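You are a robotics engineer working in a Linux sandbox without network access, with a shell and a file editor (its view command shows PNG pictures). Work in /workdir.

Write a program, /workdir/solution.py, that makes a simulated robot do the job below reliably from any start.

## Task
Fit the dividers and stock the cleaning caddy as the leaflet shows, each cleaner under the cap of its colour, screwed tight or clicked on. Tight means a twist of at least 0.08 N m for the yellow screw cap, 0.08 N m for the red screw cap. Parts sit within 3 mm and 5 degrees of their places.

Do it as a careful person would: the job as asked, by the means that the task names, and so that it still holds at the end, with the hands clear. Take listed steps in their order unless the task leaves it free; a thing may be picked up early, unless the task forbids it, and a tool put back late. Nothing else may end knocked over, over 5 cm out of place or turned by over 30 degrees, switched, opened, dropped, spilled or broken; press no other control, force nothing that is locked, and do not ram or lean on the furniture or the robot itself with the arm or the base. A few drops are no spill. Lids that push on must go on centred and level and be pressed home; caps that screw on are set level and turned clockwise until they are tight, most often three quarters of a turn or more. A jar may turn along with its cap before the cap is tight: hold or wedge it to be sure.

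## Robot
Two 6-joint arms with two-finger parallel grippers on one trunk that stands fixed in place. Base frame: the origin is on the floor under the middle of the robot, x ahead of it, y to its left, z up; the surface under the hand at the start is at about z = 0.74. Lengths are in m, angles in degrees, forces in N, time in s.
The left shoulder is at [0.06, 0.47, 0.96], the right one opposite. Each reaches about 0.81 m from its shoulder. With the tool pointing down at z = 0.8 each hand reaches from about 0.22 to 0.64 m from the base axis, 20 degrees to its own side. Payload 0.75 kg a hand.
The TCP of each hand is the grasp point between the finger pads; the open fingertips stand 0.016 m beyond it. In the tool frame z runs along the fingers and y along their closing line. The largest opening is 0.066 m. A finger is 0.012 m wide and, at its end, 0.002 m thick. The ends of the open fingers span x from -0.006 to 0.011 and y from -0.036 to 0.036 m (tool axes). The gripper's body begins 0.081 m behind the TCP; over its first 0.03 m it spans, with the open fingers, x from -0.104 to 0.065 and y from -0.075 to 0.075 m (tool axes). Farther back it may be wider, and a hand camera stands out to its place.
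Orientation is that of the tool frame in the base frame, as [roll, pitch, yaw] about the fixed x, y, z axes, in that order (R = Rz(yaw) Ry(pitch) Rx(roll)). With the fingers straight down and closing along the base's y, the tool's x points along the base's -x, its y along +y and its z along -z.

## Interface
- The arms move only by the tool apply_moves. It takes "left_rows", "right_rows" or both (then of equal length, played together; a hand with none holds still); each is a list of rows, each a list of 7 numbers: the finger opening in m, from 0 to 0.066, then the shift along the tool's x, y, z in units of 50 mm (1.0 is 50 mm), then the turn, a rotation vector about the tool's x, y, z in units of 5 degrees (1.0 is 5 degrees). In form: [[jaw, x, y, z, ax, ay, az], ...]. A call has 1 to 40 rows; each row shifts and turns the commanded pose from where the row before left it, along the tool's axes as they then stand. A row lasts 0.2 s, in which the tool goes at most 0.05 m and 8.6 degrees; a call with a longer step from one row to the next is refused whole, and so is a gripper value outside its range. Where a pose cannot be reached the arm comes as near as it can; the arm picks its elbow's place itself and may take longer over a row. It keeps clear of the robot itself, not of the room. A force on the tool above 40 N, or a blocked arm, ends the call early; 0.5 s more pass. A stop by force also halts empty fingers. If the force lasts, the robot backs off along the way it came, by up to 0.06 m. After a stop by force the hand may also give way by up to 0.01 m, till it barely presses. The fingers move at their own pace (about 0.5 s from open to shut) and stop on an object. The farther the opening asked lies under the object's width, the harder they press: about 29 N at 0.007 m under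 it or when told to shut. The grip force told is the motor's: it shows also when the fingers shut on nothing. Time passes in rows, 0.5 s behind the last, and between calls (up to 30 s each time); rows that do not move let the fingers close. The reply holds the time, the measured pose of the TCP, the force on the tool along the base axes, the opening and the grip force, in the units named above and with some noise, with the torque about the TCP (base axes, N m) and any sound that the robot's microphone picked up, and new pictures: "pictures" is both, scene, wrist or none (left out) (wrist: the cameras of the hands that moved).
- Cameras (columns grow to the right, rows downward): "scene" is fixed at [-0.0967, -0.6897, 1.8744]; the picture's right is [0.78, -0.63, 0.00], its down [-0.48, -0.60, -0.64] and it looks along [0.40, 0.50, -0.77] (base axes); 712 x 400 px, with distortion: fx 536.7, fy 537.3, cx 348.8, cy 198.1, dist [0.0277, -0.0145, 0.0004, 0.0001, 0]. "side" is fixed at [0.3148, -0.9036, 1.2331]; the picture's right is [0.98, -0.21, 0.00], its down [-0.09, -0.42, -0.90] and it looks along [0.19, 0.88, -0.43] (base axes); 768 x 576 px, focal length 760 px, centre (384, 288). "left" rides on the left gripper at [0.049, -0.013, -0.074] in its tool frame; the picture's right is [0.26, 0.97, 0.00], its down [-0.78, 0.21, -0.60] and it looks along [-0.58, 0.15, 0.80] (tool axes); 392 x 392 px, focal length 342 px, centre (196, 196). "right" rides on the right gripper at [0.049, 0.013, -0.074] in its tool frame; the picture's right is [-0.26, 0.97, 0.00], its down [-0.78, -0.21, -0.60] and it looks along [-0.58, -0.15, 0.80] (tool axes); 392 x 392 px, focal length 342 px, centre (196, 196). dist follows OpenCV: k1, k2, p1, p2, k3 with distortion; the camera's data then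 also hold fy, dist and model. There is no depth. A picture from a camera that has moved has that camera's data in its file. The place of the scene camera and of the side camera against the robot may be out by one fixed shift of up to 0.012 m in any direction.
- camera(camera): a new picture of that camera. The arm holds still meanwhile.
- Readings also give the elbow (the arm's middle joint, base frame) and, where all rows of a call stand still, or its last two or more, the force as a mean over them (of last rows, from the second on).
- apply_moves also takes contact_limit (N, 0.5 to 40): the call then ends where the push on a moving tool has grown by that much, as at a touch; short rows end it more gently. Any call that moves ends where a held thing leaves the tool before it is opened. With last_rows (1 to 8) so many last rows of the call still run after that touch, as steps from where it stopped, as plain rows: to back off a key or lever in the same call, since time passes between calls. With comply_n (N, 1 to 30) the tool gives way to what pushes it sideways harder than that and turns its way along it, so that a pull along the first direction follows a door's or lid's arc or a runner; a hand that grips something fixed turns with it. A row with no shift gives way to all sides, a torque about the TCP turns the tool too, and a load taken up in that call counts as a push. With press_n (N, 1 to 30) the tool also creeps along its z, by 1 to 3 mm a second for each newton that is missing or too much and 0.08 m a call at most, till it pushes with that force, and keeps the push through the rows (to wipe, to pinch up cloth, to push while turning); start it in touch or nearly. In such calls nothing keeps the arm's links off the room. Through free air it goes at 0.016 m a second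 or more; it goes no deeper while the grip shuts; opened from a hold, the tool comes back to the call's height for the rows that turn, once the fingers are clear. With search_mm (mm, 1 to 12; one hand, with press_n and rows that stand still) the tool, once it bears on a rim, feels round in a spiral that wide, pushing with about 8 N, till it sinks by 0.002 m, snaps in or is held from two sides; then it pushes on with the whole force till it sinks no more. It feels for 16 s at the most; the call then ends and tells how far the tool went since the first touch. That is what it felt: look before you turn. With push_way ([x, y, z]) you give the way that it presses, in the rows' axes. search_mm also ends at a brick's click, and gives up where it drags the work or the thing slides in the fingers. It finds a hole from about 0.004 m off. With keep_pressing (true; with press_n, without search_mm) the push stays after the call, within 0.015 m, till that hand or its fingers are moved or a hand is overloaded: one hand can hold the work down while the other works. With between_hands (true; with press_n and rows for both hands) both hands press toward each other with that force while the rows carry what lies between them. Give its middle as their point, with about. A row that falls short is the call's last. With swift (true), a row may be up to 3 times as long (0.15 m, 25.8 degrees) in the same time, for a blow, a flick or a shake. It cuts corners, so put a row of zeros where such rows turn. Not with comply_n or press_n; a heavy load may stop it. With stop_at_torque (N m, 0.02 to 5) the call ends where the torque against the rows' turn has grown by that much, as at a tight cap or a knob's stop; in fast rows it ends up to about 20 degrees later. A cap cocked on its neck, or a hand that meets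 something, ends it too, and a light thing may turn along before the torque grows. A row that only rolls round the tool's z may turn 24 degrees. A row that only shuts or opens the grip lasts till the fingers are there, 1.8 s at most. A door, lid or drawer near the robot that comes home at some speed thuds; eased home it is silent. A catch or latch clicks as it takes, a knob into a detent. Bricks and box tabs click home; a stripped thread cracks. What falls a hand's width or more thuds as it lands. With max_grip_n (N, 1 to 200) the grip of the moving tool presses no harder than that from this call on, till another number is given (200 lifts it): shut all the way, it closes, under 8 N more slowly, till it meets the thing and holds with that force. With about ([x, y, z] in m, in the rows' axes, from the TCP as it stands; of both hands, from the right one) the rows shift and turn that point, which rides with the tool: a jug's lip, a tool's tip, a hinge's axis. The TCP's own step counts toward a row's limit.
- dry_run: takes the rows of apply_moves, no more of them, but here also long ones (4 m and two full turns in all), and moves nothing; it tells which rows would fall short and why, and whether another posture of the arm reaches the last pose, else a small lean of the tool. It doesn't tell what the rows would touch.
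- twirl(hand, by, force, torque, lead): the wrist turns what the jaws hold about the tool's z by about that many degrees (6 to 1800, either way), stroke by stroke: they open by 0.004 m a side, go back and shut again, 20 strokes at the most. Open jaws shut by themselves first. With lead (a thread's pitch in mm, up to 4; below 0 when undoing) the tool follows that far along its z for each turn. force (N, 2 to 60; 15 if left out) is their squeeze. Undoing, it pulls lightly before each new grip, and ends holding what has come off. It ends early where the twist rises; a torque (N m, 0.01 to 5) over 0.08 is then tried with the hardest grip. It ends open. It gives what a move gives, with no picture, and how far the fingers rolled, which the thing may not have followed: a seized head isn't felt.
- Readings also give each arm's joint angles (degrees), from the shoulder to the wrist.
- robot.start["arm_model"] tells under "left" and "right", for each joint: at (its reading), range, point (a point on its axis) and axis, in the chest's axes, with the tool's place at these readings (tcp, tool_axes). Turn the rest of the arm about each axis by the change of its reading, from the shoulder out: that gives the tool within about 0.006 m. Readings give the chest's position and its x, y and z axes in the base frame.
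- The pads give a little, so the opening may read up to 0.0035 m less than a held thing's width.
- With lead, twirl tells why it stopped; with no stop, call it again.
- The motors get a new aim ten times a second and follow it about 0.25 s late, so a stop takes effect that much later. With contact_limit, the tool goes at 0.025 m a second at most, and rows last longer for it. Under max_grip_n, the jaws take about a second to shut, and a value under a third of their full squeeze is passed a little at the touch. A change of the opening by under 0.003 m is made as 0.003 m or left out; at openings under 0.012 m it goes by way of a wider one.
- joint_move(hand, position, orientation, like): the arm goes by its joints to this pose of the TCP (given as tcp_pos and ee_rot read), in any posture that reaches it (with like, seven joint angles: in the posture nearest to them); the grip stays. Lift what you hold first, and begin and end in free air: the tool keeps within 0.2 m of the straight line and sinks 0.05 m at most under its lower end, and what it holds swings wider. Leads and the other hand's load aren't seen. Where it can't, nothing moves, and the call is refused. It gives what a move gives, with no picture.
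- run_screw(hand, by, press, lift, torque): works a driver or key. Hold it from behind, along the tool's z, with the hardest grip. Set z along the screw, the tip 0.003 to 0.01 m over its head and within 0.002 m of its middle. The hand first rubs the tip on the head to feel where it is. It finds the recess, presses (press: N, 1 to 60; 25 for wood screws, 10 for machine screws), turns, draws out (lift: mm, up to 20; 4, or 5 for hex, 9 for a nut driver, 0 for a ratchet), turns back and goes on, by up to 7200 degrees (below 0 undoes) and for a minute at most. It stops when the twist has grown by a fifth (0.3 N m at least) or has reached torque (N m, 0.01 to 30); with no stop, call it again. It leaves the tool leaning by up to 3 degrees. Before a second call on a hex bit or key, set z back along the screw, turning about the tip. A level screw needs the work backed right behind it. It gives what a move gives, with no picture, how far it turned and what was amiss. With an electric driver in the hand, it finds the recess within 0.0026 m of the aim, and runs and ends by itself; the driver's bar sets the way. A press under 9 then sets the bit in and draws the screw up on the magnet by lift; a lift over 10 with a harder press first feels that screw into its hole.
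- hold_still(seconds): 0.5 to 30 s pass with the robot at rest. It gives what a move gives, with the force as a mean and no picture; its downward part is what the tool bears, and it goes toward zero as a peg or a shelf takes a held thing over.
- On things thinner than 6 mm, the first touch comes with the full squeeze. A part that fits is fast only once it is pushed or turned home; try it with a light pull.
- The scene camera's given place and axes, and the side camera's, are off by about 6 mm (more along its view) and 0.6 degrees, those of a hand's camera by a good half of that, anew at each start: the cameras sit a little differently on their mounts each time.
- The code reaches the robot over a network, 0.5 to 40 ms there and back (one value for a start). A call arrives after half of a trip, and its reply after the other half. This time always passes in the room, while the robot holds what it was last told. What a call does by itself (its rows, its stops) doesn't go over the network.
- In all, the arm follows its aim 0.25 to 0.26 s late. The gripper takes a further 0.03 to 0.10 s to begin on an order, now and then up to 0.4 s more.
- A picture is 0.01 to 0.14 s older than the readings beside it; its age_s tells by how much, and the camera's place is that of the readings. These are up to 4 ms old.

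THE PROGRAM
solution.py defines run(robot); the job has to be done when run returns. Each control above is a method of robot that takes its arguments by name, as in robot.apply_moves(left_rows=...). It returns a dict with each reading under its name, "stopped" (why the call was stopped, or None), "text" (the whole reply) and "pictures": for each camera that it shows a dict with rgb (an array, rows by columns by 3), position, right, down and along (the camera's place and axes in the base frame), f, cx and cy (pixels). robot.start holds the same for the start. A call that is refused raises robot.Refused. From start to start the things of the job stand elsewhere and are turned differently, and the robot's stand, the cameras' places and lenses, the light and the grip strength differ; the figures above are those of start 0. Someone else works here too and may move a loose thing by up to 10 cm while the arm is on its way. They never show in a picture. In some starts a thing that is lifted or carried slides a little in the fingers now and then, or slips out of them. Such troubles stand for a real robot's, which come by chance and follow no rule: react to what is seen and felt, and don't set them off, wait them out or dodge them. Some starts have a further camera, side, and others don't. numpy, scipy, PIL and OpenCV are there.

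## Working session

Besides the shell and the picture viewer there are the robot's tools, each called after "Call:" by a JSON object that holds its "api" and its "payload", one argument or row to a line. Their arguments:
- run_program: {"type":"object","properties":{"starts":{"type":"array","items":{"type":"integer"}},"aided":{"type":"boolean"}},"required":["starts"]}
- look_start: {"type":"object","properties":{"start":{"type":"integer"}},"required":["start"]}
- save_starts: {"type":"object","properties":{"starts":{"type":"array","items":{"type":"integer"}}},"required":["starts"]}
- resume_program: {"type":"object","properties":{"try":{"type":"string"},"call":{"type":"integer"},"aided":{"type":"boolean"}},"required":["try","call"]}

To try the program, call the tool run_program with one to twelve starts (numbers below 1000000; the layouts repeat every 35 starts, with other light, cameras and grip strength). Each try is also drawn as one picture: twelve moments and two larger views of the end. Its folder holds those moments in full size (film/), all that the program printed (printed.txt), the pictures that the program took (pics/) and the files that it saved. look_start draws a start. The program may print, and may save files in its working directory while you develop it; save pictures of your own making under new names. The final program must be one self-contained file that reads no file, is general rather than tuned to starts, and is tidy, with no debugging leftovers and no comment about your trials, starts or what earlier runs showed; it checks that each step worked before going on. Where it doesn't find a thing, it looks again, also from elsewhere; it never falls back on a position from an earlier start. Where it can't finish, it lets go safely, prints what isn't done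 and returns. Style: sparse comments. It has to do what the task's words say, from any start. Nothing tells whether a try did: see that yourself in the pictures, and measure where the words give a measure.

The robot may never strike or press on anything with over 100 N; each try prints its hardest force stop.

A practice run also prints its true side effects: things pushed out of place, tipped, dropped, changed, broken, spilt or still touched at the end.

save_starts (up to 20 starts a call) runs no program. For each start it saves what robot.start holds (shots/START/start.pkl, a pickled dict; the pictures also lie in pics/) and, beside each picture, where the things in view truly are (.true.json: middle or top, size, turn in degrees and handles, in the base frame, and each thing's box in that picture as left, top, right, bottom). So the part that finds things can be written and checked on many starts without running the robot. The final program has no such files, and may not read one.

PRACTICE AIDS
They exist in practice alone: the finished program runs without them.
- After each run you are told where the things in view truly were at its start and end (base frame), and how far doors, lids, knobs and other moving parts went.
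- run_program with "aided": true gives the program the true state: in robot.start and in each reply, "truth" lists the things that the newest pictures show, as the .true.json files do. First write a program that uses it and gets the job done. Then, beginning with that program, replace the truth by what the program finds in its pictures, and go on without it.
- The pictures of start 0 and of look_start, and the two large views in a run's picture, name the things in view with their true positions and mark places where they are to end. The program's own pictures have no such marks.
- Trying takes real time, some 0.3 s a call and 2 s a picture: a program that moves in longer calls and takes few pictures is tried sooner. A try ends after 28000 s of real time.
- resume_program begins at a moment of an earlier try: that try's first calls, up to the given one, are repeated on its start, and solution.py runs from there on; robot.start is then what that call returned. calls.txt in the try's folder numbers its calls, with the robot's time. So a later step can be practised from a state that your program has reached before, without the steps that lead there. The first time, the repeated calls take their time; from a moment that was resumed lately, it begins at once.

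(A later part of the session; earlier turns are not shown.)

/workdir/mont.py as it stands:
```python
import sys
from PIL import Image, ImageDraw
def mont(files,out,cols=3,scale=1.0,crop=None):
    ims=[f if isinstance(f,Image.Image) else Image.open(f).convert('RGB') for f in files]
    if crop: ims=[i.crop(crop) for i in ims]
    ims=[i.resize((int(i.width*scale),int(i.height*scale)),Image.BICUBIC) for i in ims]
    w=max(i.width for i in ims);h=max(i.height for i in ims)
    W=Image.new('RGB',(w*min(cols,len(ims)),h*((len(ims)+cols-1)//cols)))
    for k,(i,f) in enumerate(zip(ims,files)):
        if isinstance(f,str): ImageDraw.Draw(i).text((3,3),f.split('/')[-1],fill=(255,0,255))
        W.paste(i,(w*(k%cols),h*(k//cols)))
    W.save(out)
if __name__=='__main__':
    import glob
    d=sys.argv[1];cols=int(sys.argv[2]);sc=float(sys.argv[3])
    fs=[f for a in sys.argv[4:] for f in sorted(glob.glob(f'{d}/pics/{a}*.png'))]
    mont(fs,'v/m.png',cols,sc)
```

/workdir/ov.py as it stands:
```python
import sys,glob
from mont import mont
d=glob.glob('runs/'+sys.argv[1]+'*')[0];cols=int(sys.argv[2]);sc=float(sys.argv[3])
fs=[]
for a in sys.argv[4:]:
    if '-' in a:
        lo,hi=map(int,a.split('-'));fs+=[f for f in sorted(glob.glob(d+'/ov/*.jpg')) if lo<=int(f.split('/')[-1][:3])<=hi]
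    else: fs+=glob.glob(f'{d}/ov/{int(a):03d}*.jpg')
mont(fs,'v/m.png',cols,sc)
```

Call:
{"api": "run_program", "payload": {
  "starts": [4017,4018,4019,4020,4021,4022,4023,4024,4031,4036,4040,4045],
  "aided": true
}}

```text
start 4017: the program ran to its end; ended at 1166 s after 744 calls; force stops 0; side effects: none; picture: runs/047_start4017/film.png
truly, at the start (base frame, m): cleaning caddy middle [0.504, -0.113, 0.771], turned 165.0 degrees; long divider middle [0.718, 0.17, 0.772], turned -90.0 degrees; short divider middle [0.678, 0.17, 0.772], turned -90.0 degrees; short divider middle [0.638, 0.17, 0.772], turned -90.0 degrees; yellow bottle middle [0.535, -0.449, 0.8], turned -92.0 degrees; blue can middle [0.539, -0.289, 0.807], turned -92.0 degrees; orange can middle [0.633, -0.371, 0.807], turned -92.0 degrees; green shaker middle [0.631, -0.451, 0.792], turned -92.0 degrees; purple shaker middle [0.635, -0.291, 0.792], turned -92.0 degrees; red bottle middle [0.537, -0.369, 0.8], turned -92.0 degrees; yellow screw cap middle [0.466, 0.334, 0.749], turned -10.0 degrees; blue spray cap middle [0.576, 0.092, 0.76], turned -90.0 degrees; orange spray cap middle [0.498, 0.209, 0.76], turned -173.0 degrees; green shaker lid middle [0.576, 0.17, 0.751], turned -90.0 degrees; purple shaker lid middle [0.498, 0.092, 0.751], turned -90.0 degrees; red screw cap middle [0.576, 0.248, 0.753], turned -90.0 degrees
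truly, at the end (base frame, m): cleaning caddy middle [0.303, 0.034, 0.771], turned -92.0 degrees; long divider middle [0.304, 0.034, 0.772], turned -92.0 degrees; short divider middle [0.302, 0.0, 0.772], turned 178.0 degrees; short divider middle [0.305, 0.068, 0.772], turned 178.0 degrees; yellow bottle middle [0.34, 0.102, 0.8], turned -92.0 degrees; blue can middle [0.338, 0.033, 0.807], turned -94.0 degrees; orange can middle [0.335, -0.035, 0.807], turned -93.0 degrees; green shaker middle [0.272, 0.103, 0.792], turned -91.0 degrees; purple shaker middle [0.269, 0.036, 0.792], turned -92.0 degrees; red bottle middle [0.267, -0.033, 0.8], turned -93.0 degrees; yellow screw cap middle [0.34, 0.102, 0.852], turned 5.0 degrees; blue spray cap middle [0.338, 0.033, 0.86], turned -87.0 degrees; orange spray cap middle [0.335, -0.035, 0.86], turned 174.0 degrees; green shaker lid middle [0.272, 0.103, 0.838], turned -83.0 degrees; purple shaker lid middle [0.269, 0.036, 0.838], turned -102.0 degrees; red screw cap middle [0.267, -0.033, 0.852], turned 8.0 degrees
{'the long divider does not go down': 2}

start 4018: the program ran to its end; ended at 1091 s after 690 calls; force stops 0; side effects: none; picture: runs/047_start4018/film.png
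truly, at the start (base frame, m): cleaning caddy middle [0.555, -0.136, 0.771], turned 171.0 degrees; long divider middle [0.668, 0.17, 0.772], turned -90.0 degrees; short divider middle [0.628, 0.17, 0.772], turned -90.0 degrees; short divider middle [0.588, 0.17, 0.772], turned -90.0 degrees; yellow bottle middle [0.492, -0.455, 0.8], turned -90.0 degrees; blue can middle [0.492, -0.295, 0.807], turned -90.0 degrees; orange can middle [0.588, -0.375, 0.807], turned -90.0 degrees; green shaker middle [0.588, -0.455, 0.792], turned -90.0 degrees; purple shaker middle [0.588, -0.295, 0.792], turned -90.0 degrees; red bottle middle [0.492, -0.375, 0.8], turned -90.0 degrees; yellow screw cap middle [0.446, 0.161, 0.753], turned -63.0 degrees; blue spray cap middle [0.526, 0.092, 0.76], turned -90.0 degrees; orange spray cap middle [0.433, 0.337, 0.756], turned -58.0 degrees; green shaker lid middle [0.526, 0.17, 0.751], turned -90.0 degrees; purple shaker lid middle [0.448, 0.092, 0.751], turned -90.0 degrees; red screw cap middle [0.526, 0.248, 0.753], turned -90.0 degrees
truly, at the end (base frame, m): cleaning caddy middle [0.299, 0.037, 0.771], turned -90.0 degrees; long divider middle [0.3, 0.037, 0.772], turned -90.0 degrees; short divider middle [0.3, 0.003, 0.772], turned -180.0 degrees; short divider middle [0.299, 0.071, 0.772], turned -180.0 degrees; yellow bottle middle [0.333, 0.106, 0.8], turned -90.0 degrees; blue can middle [0.333, 0.035, 0.807], turned -91.0 degrees; orange can middle [0.334, -0.033, 0.807], turned -91.0 degrees; green shaker middle [0.266, 0.107, 0.792], turned -89.0 degrees; purple shaker middle [0.266, 0.037, 0.792], turned -91.0 degrees; red bottle middle [0.267, -0.032, 0.8], turned -90.0 degrees; yellow screw cap middle [0.333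, 0.106, 0.852], turned -64.0 degrees; blue spray cap middle [0.333, 0.035, 0.86], turned -94.0 degrees; orange spray cap middle [0.334, -0.033, 0.86], turned -88.0 degrees; green shaker lid middle [0.266, 0.107, 0.838], turned -92.0 degrees; purple shaker lid middle [0.266, 0.037, 0.838], turned -88.0 degrees; red screw cap middle [0.267, -0.032, 0.852], turned -12.0 degrees
{'stopped on the way: stopped in row 3 (right hand): the held t': 1, 'the red bottle is not seen where it should be': 1}

start 4019: the program ran to its end; ended at 1198 s after 846 calls; force stops 0; side effects: none; picture: runs/047_start4019/film.png
truly, at the start (base frame, m): cleaning caddy middle [0.448, -0.096, 0.771], turned -148.0 degrees; long divider middle [0.668, 0.17, 0.772], turned -90.0 degrees; short divider middle [0.628, 0.17, 0.772], turned -90.0 degrees; short divider middle [0.588, 0.17, 0.772], turned -90.0 degrees; yellow bottle middle [0.492, -0.455, 0.8], turned -90.0 degrees; blue can middle [0.492, -0.295, 0.807], turned -90.0 degrees; orange can middle [0.588, -0.375, 0.807], turned -90.0 degrees; green shaker middle [0.588, -0.455, 0.792], turned -90.0 degrees; purple shaker middle [0.588, -0.295, 0.792], turned -90.0 degrees; red bottle middle [0.492, -0.375, 0.8], turned -90.0 degrees; yellow screw cap middle [0.448, 0.17, 0.753], turned -90.0 degrees; blue spray cap middle [0.526, 0.092, 0.76], turned -90.0 degrees; orange spray cap middle [0.448, 0.248, 0.76], turned -90.0 degrees; green shaker lid middle [0.526, 0.17, 0.751], turned -90.0 degrees; purple shaker lid middle [0.448, 0.092, 0.751], turned -90.0 degrees; red screw cap middle [0.526, 0.248, 0.753], turned -90.0 degrees
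truly, at the end (base frame, m): cleaning caddy middle [0.299, 0.028, 0.771], turned -91.0 degrees; long divider middle [0.3, 0.028, 0.772], turned -91.0 degrees; short divider middle [0.299, -0.006, 0.772], turned 179.0 degrees; short divider middle [0.299, 0.062, 0.772], turned 179.0 degrees; yellow bottle middle [0.332, 0.097, 0.8], turned -91.0 degrees; blue can middle [0.334, 0.027, 0.807], turned -91.0 degrees; orange can middle [0.334, -0.042, 0.807], turned -85.0 degrees; green shaker middle [0.267, 0.097, 0.792], turned -88.0 degrees; purple shaker middle [0.264, 0.028, 0.792], turned -89.0 degrees; red bottle middle [0.264, -0.04, 0.8], turned -90.0 degrees; yellow screw cap middle [0.332, 0.097, 0.852], turned -82.0 degrees; blue spray cap middle [0.334, 0.027, 0.86], turned -89.0 degrees; orange spray cap middle [0.334, -0.042, 0.86], turned -101.0 degrees; green shaker lid middle [0.267, 0.097, 0.838], turned -86.0 degrees; purple shaker lid middle [0.264, 0.028, 0.838], turned -89.0 degrees; red screw cap middle [0.264, -0.04, 0.852], turned 0.0 degrees
{'stopped on the way: stopped in row 3 (right hand): the held t': 1, 'the orange cap does not come over its place': 1, 'the red cap does not sit level on the red bottle': 1}

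start 4020: the program ran to its end; ended at 1103 s after 728 calls; force stops 0; side effects: none; picture: runs/047_start4020/film.png
truly, at the start (base frame, m): cleaning caddy middle [0.52, -0.1, 0.771], turned -90.0 degrees; long divider middle [0.668, 0.17, 0.772], turned -90.0 degrees; short divider middle [0.628, 0.17, 0.772], turned -90.0 degrees; short divider middle [0.588, 0.17, 0.772], turned -90.0 degrees; yellow bottle middle [0.492, -0.455, 0.8], turned -90.0 degrees; blue can middle [0.492, -0.295, 0.807], turned -90.0 degrees; orange can middle [0.588, -0.375, 0.807], turned -90.0 degrees; green shaker middle [0.588, -0.455, 0.792], turned -90.0 degrees; purple shaker middle [0.588, -0.295, 0.792], turned -90.0 degrees; red bottle middle [0.492, -0.375, 0.8], turned -90.0 degrees; yellow screw cap middle [0.448, 0.329, 0.749], turned 51.0 degrees; blue spray cap middle [0.526, 0.092, 0.76], turned -90.0 degrees; orange spray cap middle [0.448, 0.248, 0.76], turned -90.0 degrees; green shaker lid middle [0.526, 0.17, 0.751], turned -90.0 degrees; purple shaker lid middle [0.448, 0.092, 0.751], turned -90.0 degrees; red screw cap middle [0.526, 0.248, 0.753], turned -90.0 degrees
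truly, at the end (base frame, m): cleaning caddy middle [0.304, 0.032, 0.771], turned -90.0 degrees; long divider middle [0.305, 0.032, 0.772], turned -90.0 degrees; short divider middle [0.305, -0.003, 0.772], turned -180.0 degrees; short divider middle [0.304, 0.066, 0.772], turned -180.0 degrees; yellow bottle middle [0.337, 0.101, 0.8], turned -90.0 degrees; blue can middle [0.338, 0.032, 0.807], turned -90.0 degrees; orange can middle [0.339, -0.035, 0.807], turned -90.0 degrees; green shaker middle [0.27, 0.101, 0.792], turned -90.0 degrees; purple shaker middle [0.27, 0.033, 0.792], turned -91.0 degrees; red bottle middle [0.271, -0.037, 0.8], turned -89.0 degrees; yellow screw cap middle [0.337, 0.101, 0.852], turned 88.0 degrees; blue spray cap middle [0.338, 0.032, 0.86], turned -90.0 degrees; orange spray cap middle [0.339, -0.035, 0.86], turned -88.0 degrees; green shaker lid middle [0.27, 0.101, 0.838], turned -90.0 degrees; purple shaker lid middle [0.27, 0.033, 0.838], turned -90.0 degrees; red screw cap middle [0.271, -0.037, 0.852], turned -89.0 degrees
{'the yellow bottle is not seen where it should be': 1}

start 4021: the program ran to its end; ended at 1011 s after 672 calls; force stops 0; side effects: none; picture: runs/047_start4021/film.png
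truly, at the start (base frame, m): cleaning caddy middle [0.448, -0.124, 0.771], turned -172.0 degrees; long divider middle [0.668, 0.17, 0.772], turned -90.0 degrees; short divider middle [0.628, 0.17, 0.772], turned -90.0 degrees; short divider middle [0.588, 0.17, 0.772], turned -90.0 degrees; yellow bottle middle [0.482, -0.45, 0.8], turned -89.0 degrees; blue can middle [0.481, -0.29, 0.807], turned -89.0 degrees; orange can middle [0.577, -0.369, 0.807], turned -89.0 degrees; green shaker middle [0.578, -0.449, 0.792], turned -89.0 degrees; purple shaker middle [0.577, -0.289, 0.792], turned -89.0 degrees; red bottle middle [0.481, -0.37, 0.8], turned -89.0 degrees; yellow screw cap middle [0.429, 0.341, 0.749], turned -66.0 degrees; blue spray cap middle [0.526, 0.092, 0.76], turned -90.0 degrees; orange spray cap middle [0.452, 0.193, 0.76], turned 179.0 degrees; green shaker lid middle [0.526, 0.17, 0.751], turned -90.0 degrees; purple shaker lid middle [0.448, 0.092, 0.751], turned -90.0 degrees; red screw cap middle [0.526, 0.248, 0.753], turned -90.0 degrees
truly, at the end (base frame, m): cleaning caddy middle [0.298, 0.036, 0.771], turned -90.0 degrees; long divider middle [0.298, 0.036, 0.772], turned -90.0 degrees; short divider middle [0.298, 0.002, 0.772], turned -180.0 degrees; short divider middle [0.298, 0.07, 0.772], turned -180.0 degrees; yellow bottle middle [0.33, 0.106, 0.8], turned -89.0 degrees; blue can middle [0.333, 0.038, 0.807], turned -90.0 degrees; orange can middle [0.332, -0.032, 0.807], turned -87.0 degrees; green shaker middle [0.263, 0.106, 0.792], turned -90.0 degrees; purple shaker middle [0.264, 0.038, 0.792], turned -89.0 degrees; red bottle middle [0.264, -0.033, 0.8], turned -90.0 degrees; yellow screw cap middle [0.33,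 0.106, 0.852], turned -53.0 degrees; blue spray cap middle [0.333, 0.038, 0.86], turned -89.0 degrees; orange spray cap middle [0.332, -0.032, 0.86], turned 175.0 degrees; green shaker lid middle [0.263, 0.106, 0.838], turned -88.0 degrees; purple shaker lid middle [0.264, 0.038, 0.838], turned -74.0 degrees; red screw cap middle [0.264, -0.033, 0.852], turned 4.0 degrees
{'the long divider does not go down': 1}

start 4022: the program ran to its end; ended at 1000 s after 657 calls; force stops 0; side effects: none; picture: runs/047_start4022/film.png
truly, at the start (base frame, m): cleaning caddy middle [0.46, -0.081, 0.771], turned -18.0 degrees; long divider middle [0.668, 0.17, 0.772], turned -90.0 degrees; short divider middle [0.628, 0.17, 0.772], turned -90.0 degrees; short divider middle [0.588, 0.17, 0.772], turned -90.0 degrees; yellow bottle middle [0.492, -0.455, 0.8], turned -90.0 degrees; blue can middle [0.492, -0.295, 0.807], turned -90.0 degrees; orange can middle [0.588, -0.375, 0.807], turned -90.0 degrees; green shaker middle [0.588, -0.455, 0.792], turned -90.0 degrees; purple shaker middle [0.588, -0.295, 0.792], turned -90.0 degrees; red bottle middle [0.492, -0.375, 0.8], turned -90.0 degrees; yellow screw cap middle [0.448, 0.17, 0.753], turned -90.0 degrees; blue spray cap middle [0.526, 0.092, 0.76], turned -90.0 degrees; orange spray cap middle [0.427, 0.34, 0.756], turned 116.0 degrees; green shaker lid middle [0.526, 0.17, 0.751], turned -90.0 degrees; purple shaker lid middle [0.448, 0.092, 0.751], turned -90.0 degrees; red screw cap middle [0.526, 0.248, 0.753], turned -90.0 degrees
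truly, at the end (base frame, m): cleaning caddy middle [0.298, 0.035, 0.771], turned -91.0 degrees; long divider middle [0.298, 0.035, 0.772], turned -91.0 degrees; short divider middle [0.297, 0.001, 0.772], turned 179.0 degrees; short divider middle [0.298, 0.069, 0.772], turned 179.0 degrees; yellow bottle middle [0.333, 0.104, 0.8], turned -91.0 degrees; blue can middle [0.332, 0.034, 0.807], turned -92.0 degrees; orange can middle [0.33, -0.034, 0.807], turned -90.0 degrees; green shaker middle [0.265, 0.105, 0.792], turned -91.0 degrees; purple shaker middle [0.264, 0.036, 0.792], turned -92.0 degrees; red bottle middle [0.263, -0.034, 0.8], turned -91.0 degrees; yellow screw cap middle [0.333, 0.104, 0.852], turned -80.0 degrees; blue spray cap middle [0.332, 0.034, 0.86], turned -89.0 degrees; orange spray cap middle [0.33, -0.034, 0.86], turned 85.0 degrees; green shaker lid middle [0.265, 0.105, 0.838], turned -89.0 degrees; purple shaker lid middle [0.264, 0.036, 0.838], turned -84.0 degrees; red screw cap middle [0.263, -0.034, 0.852], turned 5.0 degrees
{'the long divider does not go down': 1}

start 4023: the program ran to its end; ended at 1589 s after 1236 calls; force stops 0; side effects: none; picture: runs/047_start4023/film.png
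truly, at the start (base frame, m): cleaning caddy middle [0.491, -0.093, 0.771], turned 155.0 degrees; long divider middle [0.668, 0.17, 0.772], turned -90.0 degrees; short divider middle [0.628, 0.17, 0.772], turned -90.0 degrees; short divider middle [0.588, 0.17, 0.772], turned -90.0 degrees; yellow bottle middle [0.492, -0.455, 0.8], turned -90.0 degrees; blue can middle [0.492, -0.295, 0.807], turned -90.0 degrees; orange can middle [0.588, -0.375, 0.807], turned -90.0 degrees; green shaker middle [0.588, -0.455, 0.792], turned -90.0 degrees; purple shaker middle [0.588, -0.295, 0.792], turned -90.0 degrees; red bottle middle [0.492, -0.375, 0.8], turned -90.0 degrees; yellow screw cap middle [0.448, 0.17, 0.753], turned -90.0 degrees; blue spray cap middle [0.526, 0.092, 0.76], turned -90.0 degrees; orange spray cap middle [0.448, 0.248, 0.76], turned -90.0 degrees; green shaker lid middle [0.526, 0.17, 0.751], turned -90.0 degrees; purple shaker lid middle [0.448, 0.092, 0.751], turned -90.0 degrees; red screw cap middle [0.526, 0.248, 0.753], turned -90.0 degrees
truly, at the end (base frame, m): cleaning caddy middle [0.3, 0.035, 0.771], turned -90.0 degrees; long divider middle [0.301, 0.035, 0.772], turned -90.0 degrees; short divider middle [0.3, 0.001, 0.772], turned 180.0 degrees; short divider middle [0.3, 0.069, 0.772], turned 180.0 degrees; yellow bottle middle [0.34, 0.101, 0.8], turned -90.0 degrees; blue can middle [0.335, 0.035, 0.807], turned -89.0 degrees; orange can middle [0.334, -0.035, 0.807], turned -90.0 degrees; green shaker middle [0.265, 0.105, 0.792], turned -93.0 degrees; purple shaker middle [0.266, 0.036, 0.792], turned -91.0 degrees; red bottle middle [0.265, -0.032, 0.8], turned -91.0 degrees; yellow screw cap middle [0.299, 0.14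, 0.82], turned -36.0 degrees; blue spray cap middle [0.335, 0.035, 0.86], turned -90.0 degrees; orange spray cap middle [0.334, -0.035, 0.86], turned -30.0 degrees; green shaker lid middle [0.265, 0.105, 0.838], turned -92.0 degrees; purple shaker lid middle [0.266, 0.036, 0.838], turned -90.0 degrees; red screw cap middle [0.265, -0.032, 0.852], turned -11.0 degrees
=== screw_on yellow cap False call 926
UNDONE ['close the yellow bottle']
{'the fingers have lost the yellow cap': 1, 'the yellow cap cannot be found': 8}

start 4024: the program ran to its end; ended at 974 s after 607 calls; force stops 0; side effects: none; picture: runs/047_start4024/film.png
truly, at the start (base frame, m): cleaning caddy middle [0.485, -0.114, 0.771], turned -169.0 degrees; long divider middle [0.668, 0.17, 0.772], turned -90.0 degrees; short divider middle [0.628, 0.17, 0.772], turned -90.0 degrees; short divider middle [0.588, 0.17, 0.772], turned -90.0 degrees; yellow bottle middle [0.492, -0.455, 0.8], turned -90.0 degrees; blue can middle [0.492, -0.295, 0.807], turned -90.0 degrees; orange can middle [0.588, -0.375, 0.807], turned -90.0 degrees; green shaker middle [0.588, -0.455, 0.792], turned -90.0 degrees; purple shaker middle [0.588, -0.295, 0.792], turned -90.0 degrees; red bottle middle [0.492, -0.375, 0.8], turned -90.0 degrees; yellow screw cap middle [0.448, 0.17, 0.753], turned -90.0 degrees; blue spray cap middle [0.526, 0.092, 0.76], turned -90.0 degrees; orange spray cap middle [0.447, 0.338, 0.756], turned 36.0 degrees; green shaker lid middle [0.526, 0.17, 0.751], turned -90.0 degrees; purple shaker lid middle [0.448, 0.092, 0.751], turned -90.0 degrees; red screw cap middle [0.526, 0.248, 0.753], turned -90.0 degrees
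truly, at the end (base frame, m): cleaning caddy middle [0.299, 0.052, 0.771], turned -93.0 degrees; long divider middle [0.3, 0.052, 0.772], turned -93.0 degrees; short divider middle [0.298, 0.018, 0.772], turned 177.0 degrees; short divider middle [0.301, 0.086, 0.772], turned 177.0 degrees; yellow bottle middle [0.338, 0.118, 0.8], turned -92.0 degrees; blue can middle [0.334, 0.05, 0.807], turned -90.0 degrees; orange can middle [0.329, -0.018, 0.807], turned -89.0 degrees; green shaker middle [0.27, 0.124, 0.792], turned -90.0 degrees; purple shaker middle [0.266, 0.055, 0.792], turned -88.0 degrees; red bottle middle [0.262, -0.015, 0.8], turned -94.0 degrees; yellow screw cap middle [0.338, 0.118, 0.852], turned -78.0 degrees; blue spray cap middle [0.334, 0.05, 0.86], turned -88.0 degrees; orange spray cap middle [0.329, -0.018, 0.86], turned 6.0 degrees; green shaker lid middle [0.27, 0.124, 0.838], turned -89.0 degrees; purple shaker lid middle [0.266, 0.055, 0.838], turned -92.0 degrees; red screw cap middle [0.262, -0.015, 0.852], turned -11.0 degrees
{}

start 4031: the program ran to its end; ended at 1069 s after 722 calls; force stops 0; side effects: none; picture: runs/047_start4031/film.png
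truly, at the start (base frame, m): cleaning caddy middle [0.505, -0.151, 0.771], turned -94.0 degrees; long divider middle [0.668, 0.12, 0.772], turned -90.0 degrees; short divider middle [0.628, 0.12, 0.772], turned -90.0 degrees; short divider middle [0.588, 0.12, 0.772], turned -90.0 degrees; yellow bottle middle [0.48, -0.504, 0.8], turned -89.0 degrees; blue can middle [0.477, -0.344, 0.807], turned -89.0 degrees; orange can middle [0.574, -0.422, 0.807], turned -89.0 degrees; green shaker middle [0.576, -0.502, 0.792], turned -89.0 degrees; purple shaker middle [0.573, -0.342, 0.792], turned -89.0 degrees; red bottle middle [0.478, -0.424, 0.8], turned -89.0 degrees; yellow screw cap middle [0.448, 0.12, 0.753], turned -90.0 degrees; blue spray cap middle [0.526, 0.042, 0.76], turned -90.0 degrees; orange spray cap middle [0.448, 0.198, 0.76], turned -90.0 degrees; green shaker lid middle [0.526, 0.12, 0.751], turned -90.0 degrees; purple shaker lid middle [0.448, 0.042, 0.751], turned -90.0 degrees; red screw cap middle [0.526, 0.198, 0.753], turned -90.0 degrees
truly, at the end (base frame, m): cleaning caddy middle [0.297, 0.027, 0.771], turned -95.0 degrees; long divider middle [0.298, 0.027, 0.772], turned -95.0 degrees; short divider middle [0.294, -0.007, 0.772], turned -5.0 degrees; short divider middle [0.3, 0.061, 0.772], turned 175.0 degrees; yellow bottle middle [0.336, 0.092, 0.8], turned -95.0 degrees; blue can middle [0.332, 0.025, 0.807], turned -91.0 degrees; orange can middle [0.327, -0.044, 0.807], turned -91.0 degrees; green shaker middle [0.269, 0.099, 0.792], turned -90.0 degrees; purple shaker middle [0.263, 0.03, 0.792], turned -93.0 degrees; red bottle middle [0.259, -0.038, 0.8], turned -96.0 degrees; yellow screw cap middle [0.336, 0.092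, 0.852], turned -61.0 degrees; blue spray cap middle [0.332, 0.025, 0.86], turned -91.0 degrees; orange spray cap middle [0.327, -0.044, 0.86], turned -90.0 degrees; green shaker lid middle [0.269, 0.099, 0.838], turned -89.0 degrees; purple shaker lid middle [0.263, 0.03, 0.838], turned -106.0 degrees; red screw cap middle [0.259, -0.038, 0.852], turned 4.0 degrees
{'the short divider 1 does not go down': 1, 'the short divider 2 does not go down': 2}

start 4036: the program ran to its end; ended at 1143 s after 768 calls; force stops 0; side effects: none; picture: runs/047_start4036/film.png
truly, at the start (base frame, m): cleaning caddy middle [0.55, -0.137, 0.771], turned -14.0 degrees; long divider middle [0.718, 0.17, 0.772], turned -90.0 degrees; short divider middle [0.678, 0.17, 0.772], turned -90.0 degrees; short divider middle [0.638, 0.17, 0.772], turned -90.0 degrees; yellow bottle middle [0.542, -0.455, 0.8], turned -90.0 degrees; blue can middle [0.542, -0.295, 0.807], turned -90.0 degrees; orange can middle [0.638, -0.375, 0.807], turned -90.0 degrees; green shaker middle [0.638, -0.455, 0.792], turned -90.0 degrees; purple shaker middle [0.638, -0.295, 0.792], turned -90.0 degrees; red bottle middle [0.542, -0.375, 0.8], turned -90.0 degrees; yellow screw cap middle [0.498, 0.17, 0.753], turned -90.0 degrees; blue spray cap middle [0.576, 0.092, 0.76], turned -90.0 degrees; orange spray cap middle [0.508, 0.341, 0.756], turned -108.0 degrees; green shaker lid middle [0.576, 0.17, 0.751], turned -90.0 degrees; purple shaker lid middle [0.498, 0.092, 0.751], turned -90.0 degrees; red screw cap middle [0.576, 0.248, 0.753], turned -90.0 degrees
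truly, at the end (base frame, m): cleaning caddy middle [0.305, 0.037, 0.771], turned -91.0 degrees; long divider middle [0.306, 0.037, 0.772], turned -91.0 degrees; short divider middle [0.305, 0.003, 0.772], turned 179.0 degrees; short divider middle [0.306, 0.071, 0.772], turned 179.0 degrees; yellow bottle middle [0.34, 0.106, 0.8], turned -91.0 degrees; blue can middle [0.34, 0.036, 0.807], turned -89.0 degrees; orange can middle [0.338, -0.032, 0.807], turned -91.0 degrees; green shaker middle [0.273, 0.107, 0.792], turned -86.0 degrees; purple shaker middle [0.27, 0.038, 0.792], turned -90.0 degrees; red bottle middle [0.27, -0.031, 0.8], turned -90.0 degrees; yellow screw cap middle [0.34, 0.106, 0.852], turned -109.0 degrees; blue spray cap middle [0.34, 0.036, 0.86], turned -86.0 degrees; orange spray cap middle [0.338, -0.032, 0.86], turned -138.0 degrees; green shaker lid middle [0.273, 0.107, 0.838], turned -87.0 degrees; purple shaker lid middle [0.27, 0.038, 0.838], turned -56.0 degrees; red screw cap middle [0.27, -0.031, 0.852], turned 9.0 degrees
{'stopped on the way: stopped in row 3 (right hand): the held t': 1, 'stopped on the way: stopped in row 4 (right hand): the held t': 1}

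start 4040: the program ran to its end; ended at 1058 s after 719 calls; force stops 0; side effects: none; picture: runs/047_start4040/film.png
truly, at the start (base frame, m): cleaning caddy middle [0.454, -0.174, 0.771], turned -19.0 degrees; long divider middle [0.668, 0.12, 0.772], turned -90.0 degrees; short divider middle [0.628, 0.12, 0.772], turned -90.0 degrees; short divider middle [0.588, 0.12, 0.772], turned -90.0 degrees; yellow bottle middle [0.492, -0.505, 0.8], turned -90.0 degrees; blue can middle [0.492, -0.345, 0.807], turned -90.0 degrees; orange can middle [0.588, -0.425, 0.807], turned -90.0 degrees; green shaker middle [0.588, -0.505, 0.792], turned -90.0 degrees; purple shaker middle [0.588, -0.345, 0.792], turned -90.0 degrees; red bottle middle [0.492, -0.425, 0.8], turned -90.0 degrees; yellow screw cap middle [0.457, 0.134, 0.753], turned 105.0 degrees; blue spray cap middle [0.526, 0.042, 0.76], turned -90.0 degrees; orange spray cap middle [0.464, 0.278, 0.756], turned 134.0 degrees; green shaker lid middle [0.526, 0.12, 0.751], turned -90.0 degrees; purple shaker lid middle [0.448, 0.042, 0.751], turned -90.0 degrees; red screw cap middle [0.526, 0.198, 0.753], turned -90.0 degrees
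truly, at the end (base frame, m): cleaning caddy middle [0.292, 0.037, 0.771], turned -92.0 degrees; long divider middle [0.293, 0.037, 0.772], turned -92.0 degrees; short divider middle [0.292, 0.003, 0.772], turned 178.0 degrees; short divider middle [0.294, 0.072, 0.772], turned 178.0 degrees; yellow bottle middle [0.328, 0.106, 0.8], turned -91.0 degrees; blue can middle [0.326, 0.036, 0.807], turned -89.0 degrees; orange can middle [0.325, -0.031, 0.807], turned -91.0 degrees; green shaker middle [0.26, 0.108, 0.792], turned -90.0 degrees; purple shaker middle [0.257, 0.039, 0.792], turned -92.0 degrees; red bottle middle [0.256, -0.03, 0.8], turned -92.0 degrees; yellow screw cap middle [0.328, 0.106, 0.852], turned 118.0 degrees; blue spray cap middle [0.326, 0.036, 0.86], turned -84.0 degrees; orange spray cap middle [0.325, -0.031, 0.86], turned 126.0 degrees; green shaker lid middle [0.26, 0.108, 0.838], turned -89.0 degrees; purple shaker lid middle [0.257, 0.039, 0.838], turned -87.0 degrees; red screw cap middle [0.256, -0.03, 0.852], turned -1.0 degrees
{'stopped on the way: stopped in row 4 (right hand): the held t': 1}

start 4045: the program ran to its end; ended at 1092 s after 713 calls; force stops 0; side effects: none; picture: runs/047_start4045/film.png
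truly, at the start (base frame, m): cleaning caddy middle [0.548, -0.123, 0.771], turned -16.0 degrees; long divider middle [0.668, 0.12, 0.772], turned -90.0 degrees; short divider middle [0.628, 0.12, 0.772], turned -90.0 degrees; short divider middle [0.588, 0.12, 0.772], turned -90.0 degrees; yellow bottle middle [0.477, -0.502, 0.8], turned -91.0 degrees; blue can middle [0.479, -0.342, 0.807], turned -91.0 degrees; orange can middle [0.574, -0.423, 0.807], turned -91.0 degrees; green shaker middle [0.572, -0.503, 0.792], turned -91.0 degrees; purple shaker middle [0.575, -0.343, 0.792], turned -91.0 degrees; red bottle middle [0.478, -0.422, 0.8], turned -91.0 degrees; yellow screw cap middle [0.456, 0.111, 0.753], turned 73.0 degrees; blue spray cap middle [0.526, 0.042, 0.76], turned -90.0 degrees; orange spray cap middle [0.448, 0.198, 0.76], turned -90.0 degrees; green shaker lid middle [0.526, 0.12, 0.751], turned -90.0 degrees; purple shaker lid middle [0.448, 0.042, 0.751], turned -90.0 degrees; red screw cap middle [0.526, 0.198, 0.753], turned -90.0 degrees
truly, at the end (base frame, m): cleaning caddy middle [0.308, 0.026, 0.771], turned -92.0 degrees; long divider middle [0.308, 0.026, 0.772], turned -92.0 degrees; short divider middle [0.306, -0.008, 0.772], turned -2.0 degrees; short divider middle [0.309, 0.06, 0.772], turned 178.0 degrees; yellow bottle middle [0.345, 0.094, 0.8], turned -92.0 degrees; blue can middle [0.341, 0.024, 0.807], turned -90.0 degrees; orange can middle [0.338, -0.044, 0.807], turned -94.0 degrees; green shaker middle [0.277, 0.096, 0.792], turned -90.0 degrees; purple shaker middle [0.274, 0.028, 0.792], turned -93.0 degrees; red bottle middle [0.272, -0.041, 0.8], turned -93.0 degrees; yellow screw cap middle [0.345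, 0.094, 0.852], turned 99.0 degrees; blue spray cap middle [0.341, 0.024, 0.86], turned -88.0 degrees; orange spray cap middle [0.338, -0.044, 0.86], turned -90.0 degrees; green shaker lid middle [0.277, 0.096, 0.838], turned -88.0 degrees; purple shaker lid middle [0.274, 0.028, 0.838], turned -104.0 degrees; red screw cap middle [0.272, -0.041, 0.852], turned -11.0 degrees
{'the long divider does not go down': 1, 'stopped on the way: stopped in row 3 (right hand): the held t': 1}
```

```bash
cd /workdir; n=$(grep -n "have lost" runs/047_start4023/full.txt | head -1 | cut -d: -f1); sed -n "$((n-62)),$((n+6))p" runs/047_start4023/full.txt | sed 's/  */ /g' | cut -c1-260; grep -h "slipped out" runs/047*/full.txt
```

```text
 miss [ -2.19 -0.62 -1.42 -0.49 0.22 0.11] sag [ -0.03 0.02 0.42 -0.13 -0.11 -0.17]
 in [ -2.42 -1.31 38.59 -0.49 0.22 0.11]
[298] 399s 4 r [0.2689, -0.0409, 0.8387] w0.0518 g33.4 F[0.7, 0.1, -1.8] 
 miss [ 0.15 -1.40 -1.02 -0.36 -0.09 -0.08] sag [ -0.03 0.02 0.42 -0.13 -0.11 -0.17]
 in [ 0.30 -1.94 5.99 -0.36 -0.09 -0.08]
 [299] left sees red_bottle:0.67 green_shak:0.98 purple_sha:0.91 blue_can:0.87 orange_can:0.86 caddy:0.65
 [300] right sees caddy:0.61 orange_can:0.61 blue_can:0.63 short_divi:0.63 red_bottle:0.49
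 off [ 1.05 -2.01 -1.68 -0.54 -0.05 -0.25]
[301] 401s 2 r [0.2674, -0.0403, 0.8338] w0.0518 g32.9 F[-0.1, -0.9, 2.5] 
 miss [ -0.55 -0.55 -0.29 -0.33 -0.14 -0.14] sag [ -0.03 0.02 0.42 -0.13 -0.11 -0.17]
 down [ -0.33 -1.03 0.21 -0.33 -0.14 -0.14]
[302] 402s 1 r [0.2669, -0.04, 0.8337] w0.0626 g0.1 F[-0.2, -0.6, -0.2] 
[303] 403s 4 r [0.2677, -0.0389, 0.897] w0.0626 g0.0 F[0.6, 0.9, -2.1] 
 miss [ 1.21 1.43 3.63 0.16 -0.33 -0.18] sag [ -0.03 -0.00 0.25 -0.22 0.00 -0.09]
[304] 404s 1 r [0.268, -0.0385, 0.898] w0.0658 g0.1 F[0.3, 0.5, -2.1] 
 [305] left sees red_bottle:0.61 green_shak:0.95 purple_sha:0.89 blue_can:0.92 orange_can:0.88 caddy:0.48
 [306] right sees blue_cap:1.00 red_bottle:0.90 caddy:0.77 purple_sha:1.00 orange_can:0.77 blue_can:0.72 short_divi:0.65
 END off red bottle [ -1.26 -0.58 -0.01 0.16 -0.12 0.73]
=== stock red bottle True call 306
=== checkpoint 306 call 306
grip yellow cap [ 0.00 0.00 13.30] cost 1 [-179.89 0.06 135.00]
[307] 408s 16 l [0.4473, 0.164, 0.8027] w0.0661 g0.2 F[-3.4, 2.9, 1.2] 
 [308] left sees yellow_cap:0.93 orange_cap:1.00 purple_cap:1.00 green_cap:1.00 blue_cap:0.96
[309] 410s 3 l [0.4456, 0.1683, 0.7868] w0.0528 g0.1 F[0.3, -0.6, 2.1] 
 miss [ -1.79 -1.64 -0.78 -0.13 0.17 -0.48] sag [ -0.04 0.07 0.11 0.21 -0.15 0.02]
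[310] 411s 3 l [0.4461, 0.1693, 0.7635] w0.0528 g0.1 F[0.4, -0.2, 0.9] 
 miss [ -1.20 -0.53 -0.22 -0.08 0.12 -0.29] sag [ -0.04 0.06 0.16 0.28 -0.17 -0.18]
[311] 412s 1 l [0.4462, 0.1697, 0.7633] w0.0339 g32.6 F[0.8, 0.1, 1.7] 
[312] 413s 2 l [0.4476, 0.1679, 0.7911] w0.0339 g32.7 F[0.2, -0.3, -3.2] 
 miss [ 1.23 -2.00 3.30 -0.28 -0.31 -0.12] sag [ -0.04 -0.01 0.07 0.28 -0.14 -0.18]
[313] 416s 6 r [0.2092, 0.0338, 0.897] w0.0658 g0.0 F[-0.4, 5.6, -1.2] 
 post az -156 dip 22 dist 0.25
[314] 420s 18 l [0.337, 0.1062, 0.8927] w0.0339 g32.9 F[0.0, -0.9, 2.0] 
 [315] left sees yellow_cap:0.95 blue_cap:1.00 green_cap:0.93 yellow_bot:0.66 caddy:0.81 blue_can:0.70 long_divid:0.86
 [316] right sees yellow_cap:0.96 orange_cap:1.00 red_cap:1.00 yellow_bot:0.88 purple_sha:0.84 green_shak:0.91 orange_can:0.71 blue_can:1.00 caddy:0.50 short_divi:0.86 long_divid:0.61
 off [ 1.43 2.41 9.82 0.50 -0.31 -0.28]
[317] 422s 2 l [0.3352, 0.1042, 0.8818] w0.0339 g33.0 F[-0.1, -1.3, 1.7] 
 miss [ -0.29 0.58 -0.66 -0.00 0.20 0.32] sag [ -0.03 -0.01 0.14 0.08 -0.11 -0.11]
 refit yellow bottle 0.48 -> 0.93 [ 0.47 -3.20 -6.32 -0.23 0.09 -0.14]
 [318] left sees yellow_cap:0.98 purple_cap:0.94 blue_cap:1.00 green_cap:0.98 caddy:0.96 blue_can:0.95 long_divid:0.75 yellow_bot:0.93
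 [319] right sees yellow_cap:1.00 orange_cap:1.00 yellow_bot:0.77 purple_sha:0.85 green_shak:0.88 orange_can:0.71 blue_can:0.77 caddy:0.49 short_divi:0.89 long_divid:0.61
 off [ 5.38 1.13 -1.80 -0.09 0.69 0.01]
[320] 423s 1 l [0.3312, 0.1028, 0.8844] w0.0339 g32.4 F[3.0, -4.2, -0.6] 
 miss [ 1.37 0.11 0.65 -0.08 -0.09 0.06] sag [ -0.10 -0.01 0.06 0.07 -0.10 -0.13]
[321] 424s 4 l [0.3287, 0.102, 0.8834] w0.0339 g32.7 F[-0.5, -0.9, 2.1] 
 miss [ -1.17 -0.70 -0.36 0.13 0.02 0.06] sag [ -0.04 -0.01 0.06 0.07 -0.10 -0.02]
 [322] left sees yellow_cap:1.00 purple_cap:1.00 blue_cap:1.00 green_cap:0.98 yellow_bot:0.76 caddy:0.96 blue_can:1.00 short_divi:0.60 long_divid:0.90
 [323] right sees yellow_cap:1.00 orange_cap:1.00 yellow_bot:0.86 purple_sha:0.86 green_shak:0.85 orange_can:0.73 blue_can:0.69 caddy:0.44 short_divi:0.83
 off [ -0.96 -0.45 -0.37 -0.09 0.26 -0.08]
[324] 426s 5 l [0.3294, 0.1016, 0.8749] w0.0339 g32.9 F[-2.1, 0.5, 14.4] 
 miss [ -0.12 -0.96 5.86 -0.24 -0.39 -0.14] sag [ -0.04 -0.01 0.06 0.07 -0.10 -0.02]
 [325] left sees yellow_cap:0.97 purple_cap:1.00 blue_cap:1.00 green_cap:1.00 yellow_bot:0.76 caddy:1.00 blue_can:1.00 short_divi:0.61
 [326] right sees yellow_cap:1.00 orange_cap:1.00 yellow_bot:0.68 purple_sha:0.84 green_shak:0.87 orange_can:0.71 blue_can:0.69 caddy:0.42 short_divi:0.84
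 set on [ 1.49 -0.52 3.92 0.06 -0.84 0.34]
 TRUE yellow bottle [0.335, 0.102, 0.8] yaw=-90.0 tilt=0 foot_top_z=[0.744, 0.856]
 TRUE yellow screw cap [0.327, 0.1, 0.865] yaw=-44.0 tilt=2 foot_top_z=[0.855, 0.875]
[328] 436s twirl {'hand': 'left', 'by': 100.0, 'force': 15, 'torque': 0.15, 'lead': 3} l [0.3276, 0.1159, 0.8694] w0.0525 g0.1 F[0.0, -0.7, 2.3] ['fingers rolled: 100.0', 'strokes: 2']
[329] 436s joint_move l [0.3263, 0.1174, 0.8678] w0.0525 g0.1 F[1.2, -0.8, 1.2] 
[330] 441s 20 l [0.328, 0.1045, 0.8654] w0.0486 g0.1 F[-1.1, 3.7, 0.2] 
 miss [ -1.83 2.97 -7.34 0.89 0.54 -0.19] sag [ -0.04 -0.01 0.06 0.07 -0.10 -0.02]
[331] 445s twirl {'hand': 'left', 'by': 100.0, 'force': 15, 'torque': 0.15, 'lead': 3} l [0.3267, 0.1033, 0.8659] w0.0 g2.1 F[-1.7, 3.5, 1.4] the jaws are shut, and hold nothing ['fingers rolled: 0.0', 'strokes: 0']
[332] 446s joint_move l [0.3255, 0.105, 0.8645] w0.0 g1.3 F[0.8, -1.0, 0.9] 
trouble: the fingers have lost the yellow cap
 TRUE yellow bottle [0.34, 0.102, 0.8] yaw=-89.0 tilt=0 foot_top_z=[0.744, 0.856]
 TRUE yellow screw cap [0.299, 0.14, 0.82] yaw=-36.0 tilt=90 foot_top_z=[0.797, 0.843]
[334] 447s 1 l [0.3256, 0.1056, 0.8636] w0.0109 g0.0 F[2.0, -1.7, 1.5] 
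[335] 448s 5 l [0.3245, 0.1071, 0.9182] w0.0109 g0.1 F[1.3, -0.4, -2.0] 
 miss [ -1.50 1.30 -5.32 0.42 0.51 -0.26] sag [ -0.04 -0.01 0.06 0.07 -0.10 -0.02]
[336] 449s joint_move l [0.3233, 0.1084, 0.9173] w0.0109 g0.1 F[0.9, -0.8, 2.1] 
the red bottle slipped out
the caddy slipped out
the blue can slipped out
the green shaker slipped out
the green shaker slipped out
the red bottle slipped out
```

```bash
cd /workdir && python3 ov.py 047_start4023 3 1 315 318 325 316 319 326
```

```text
(no output)
```

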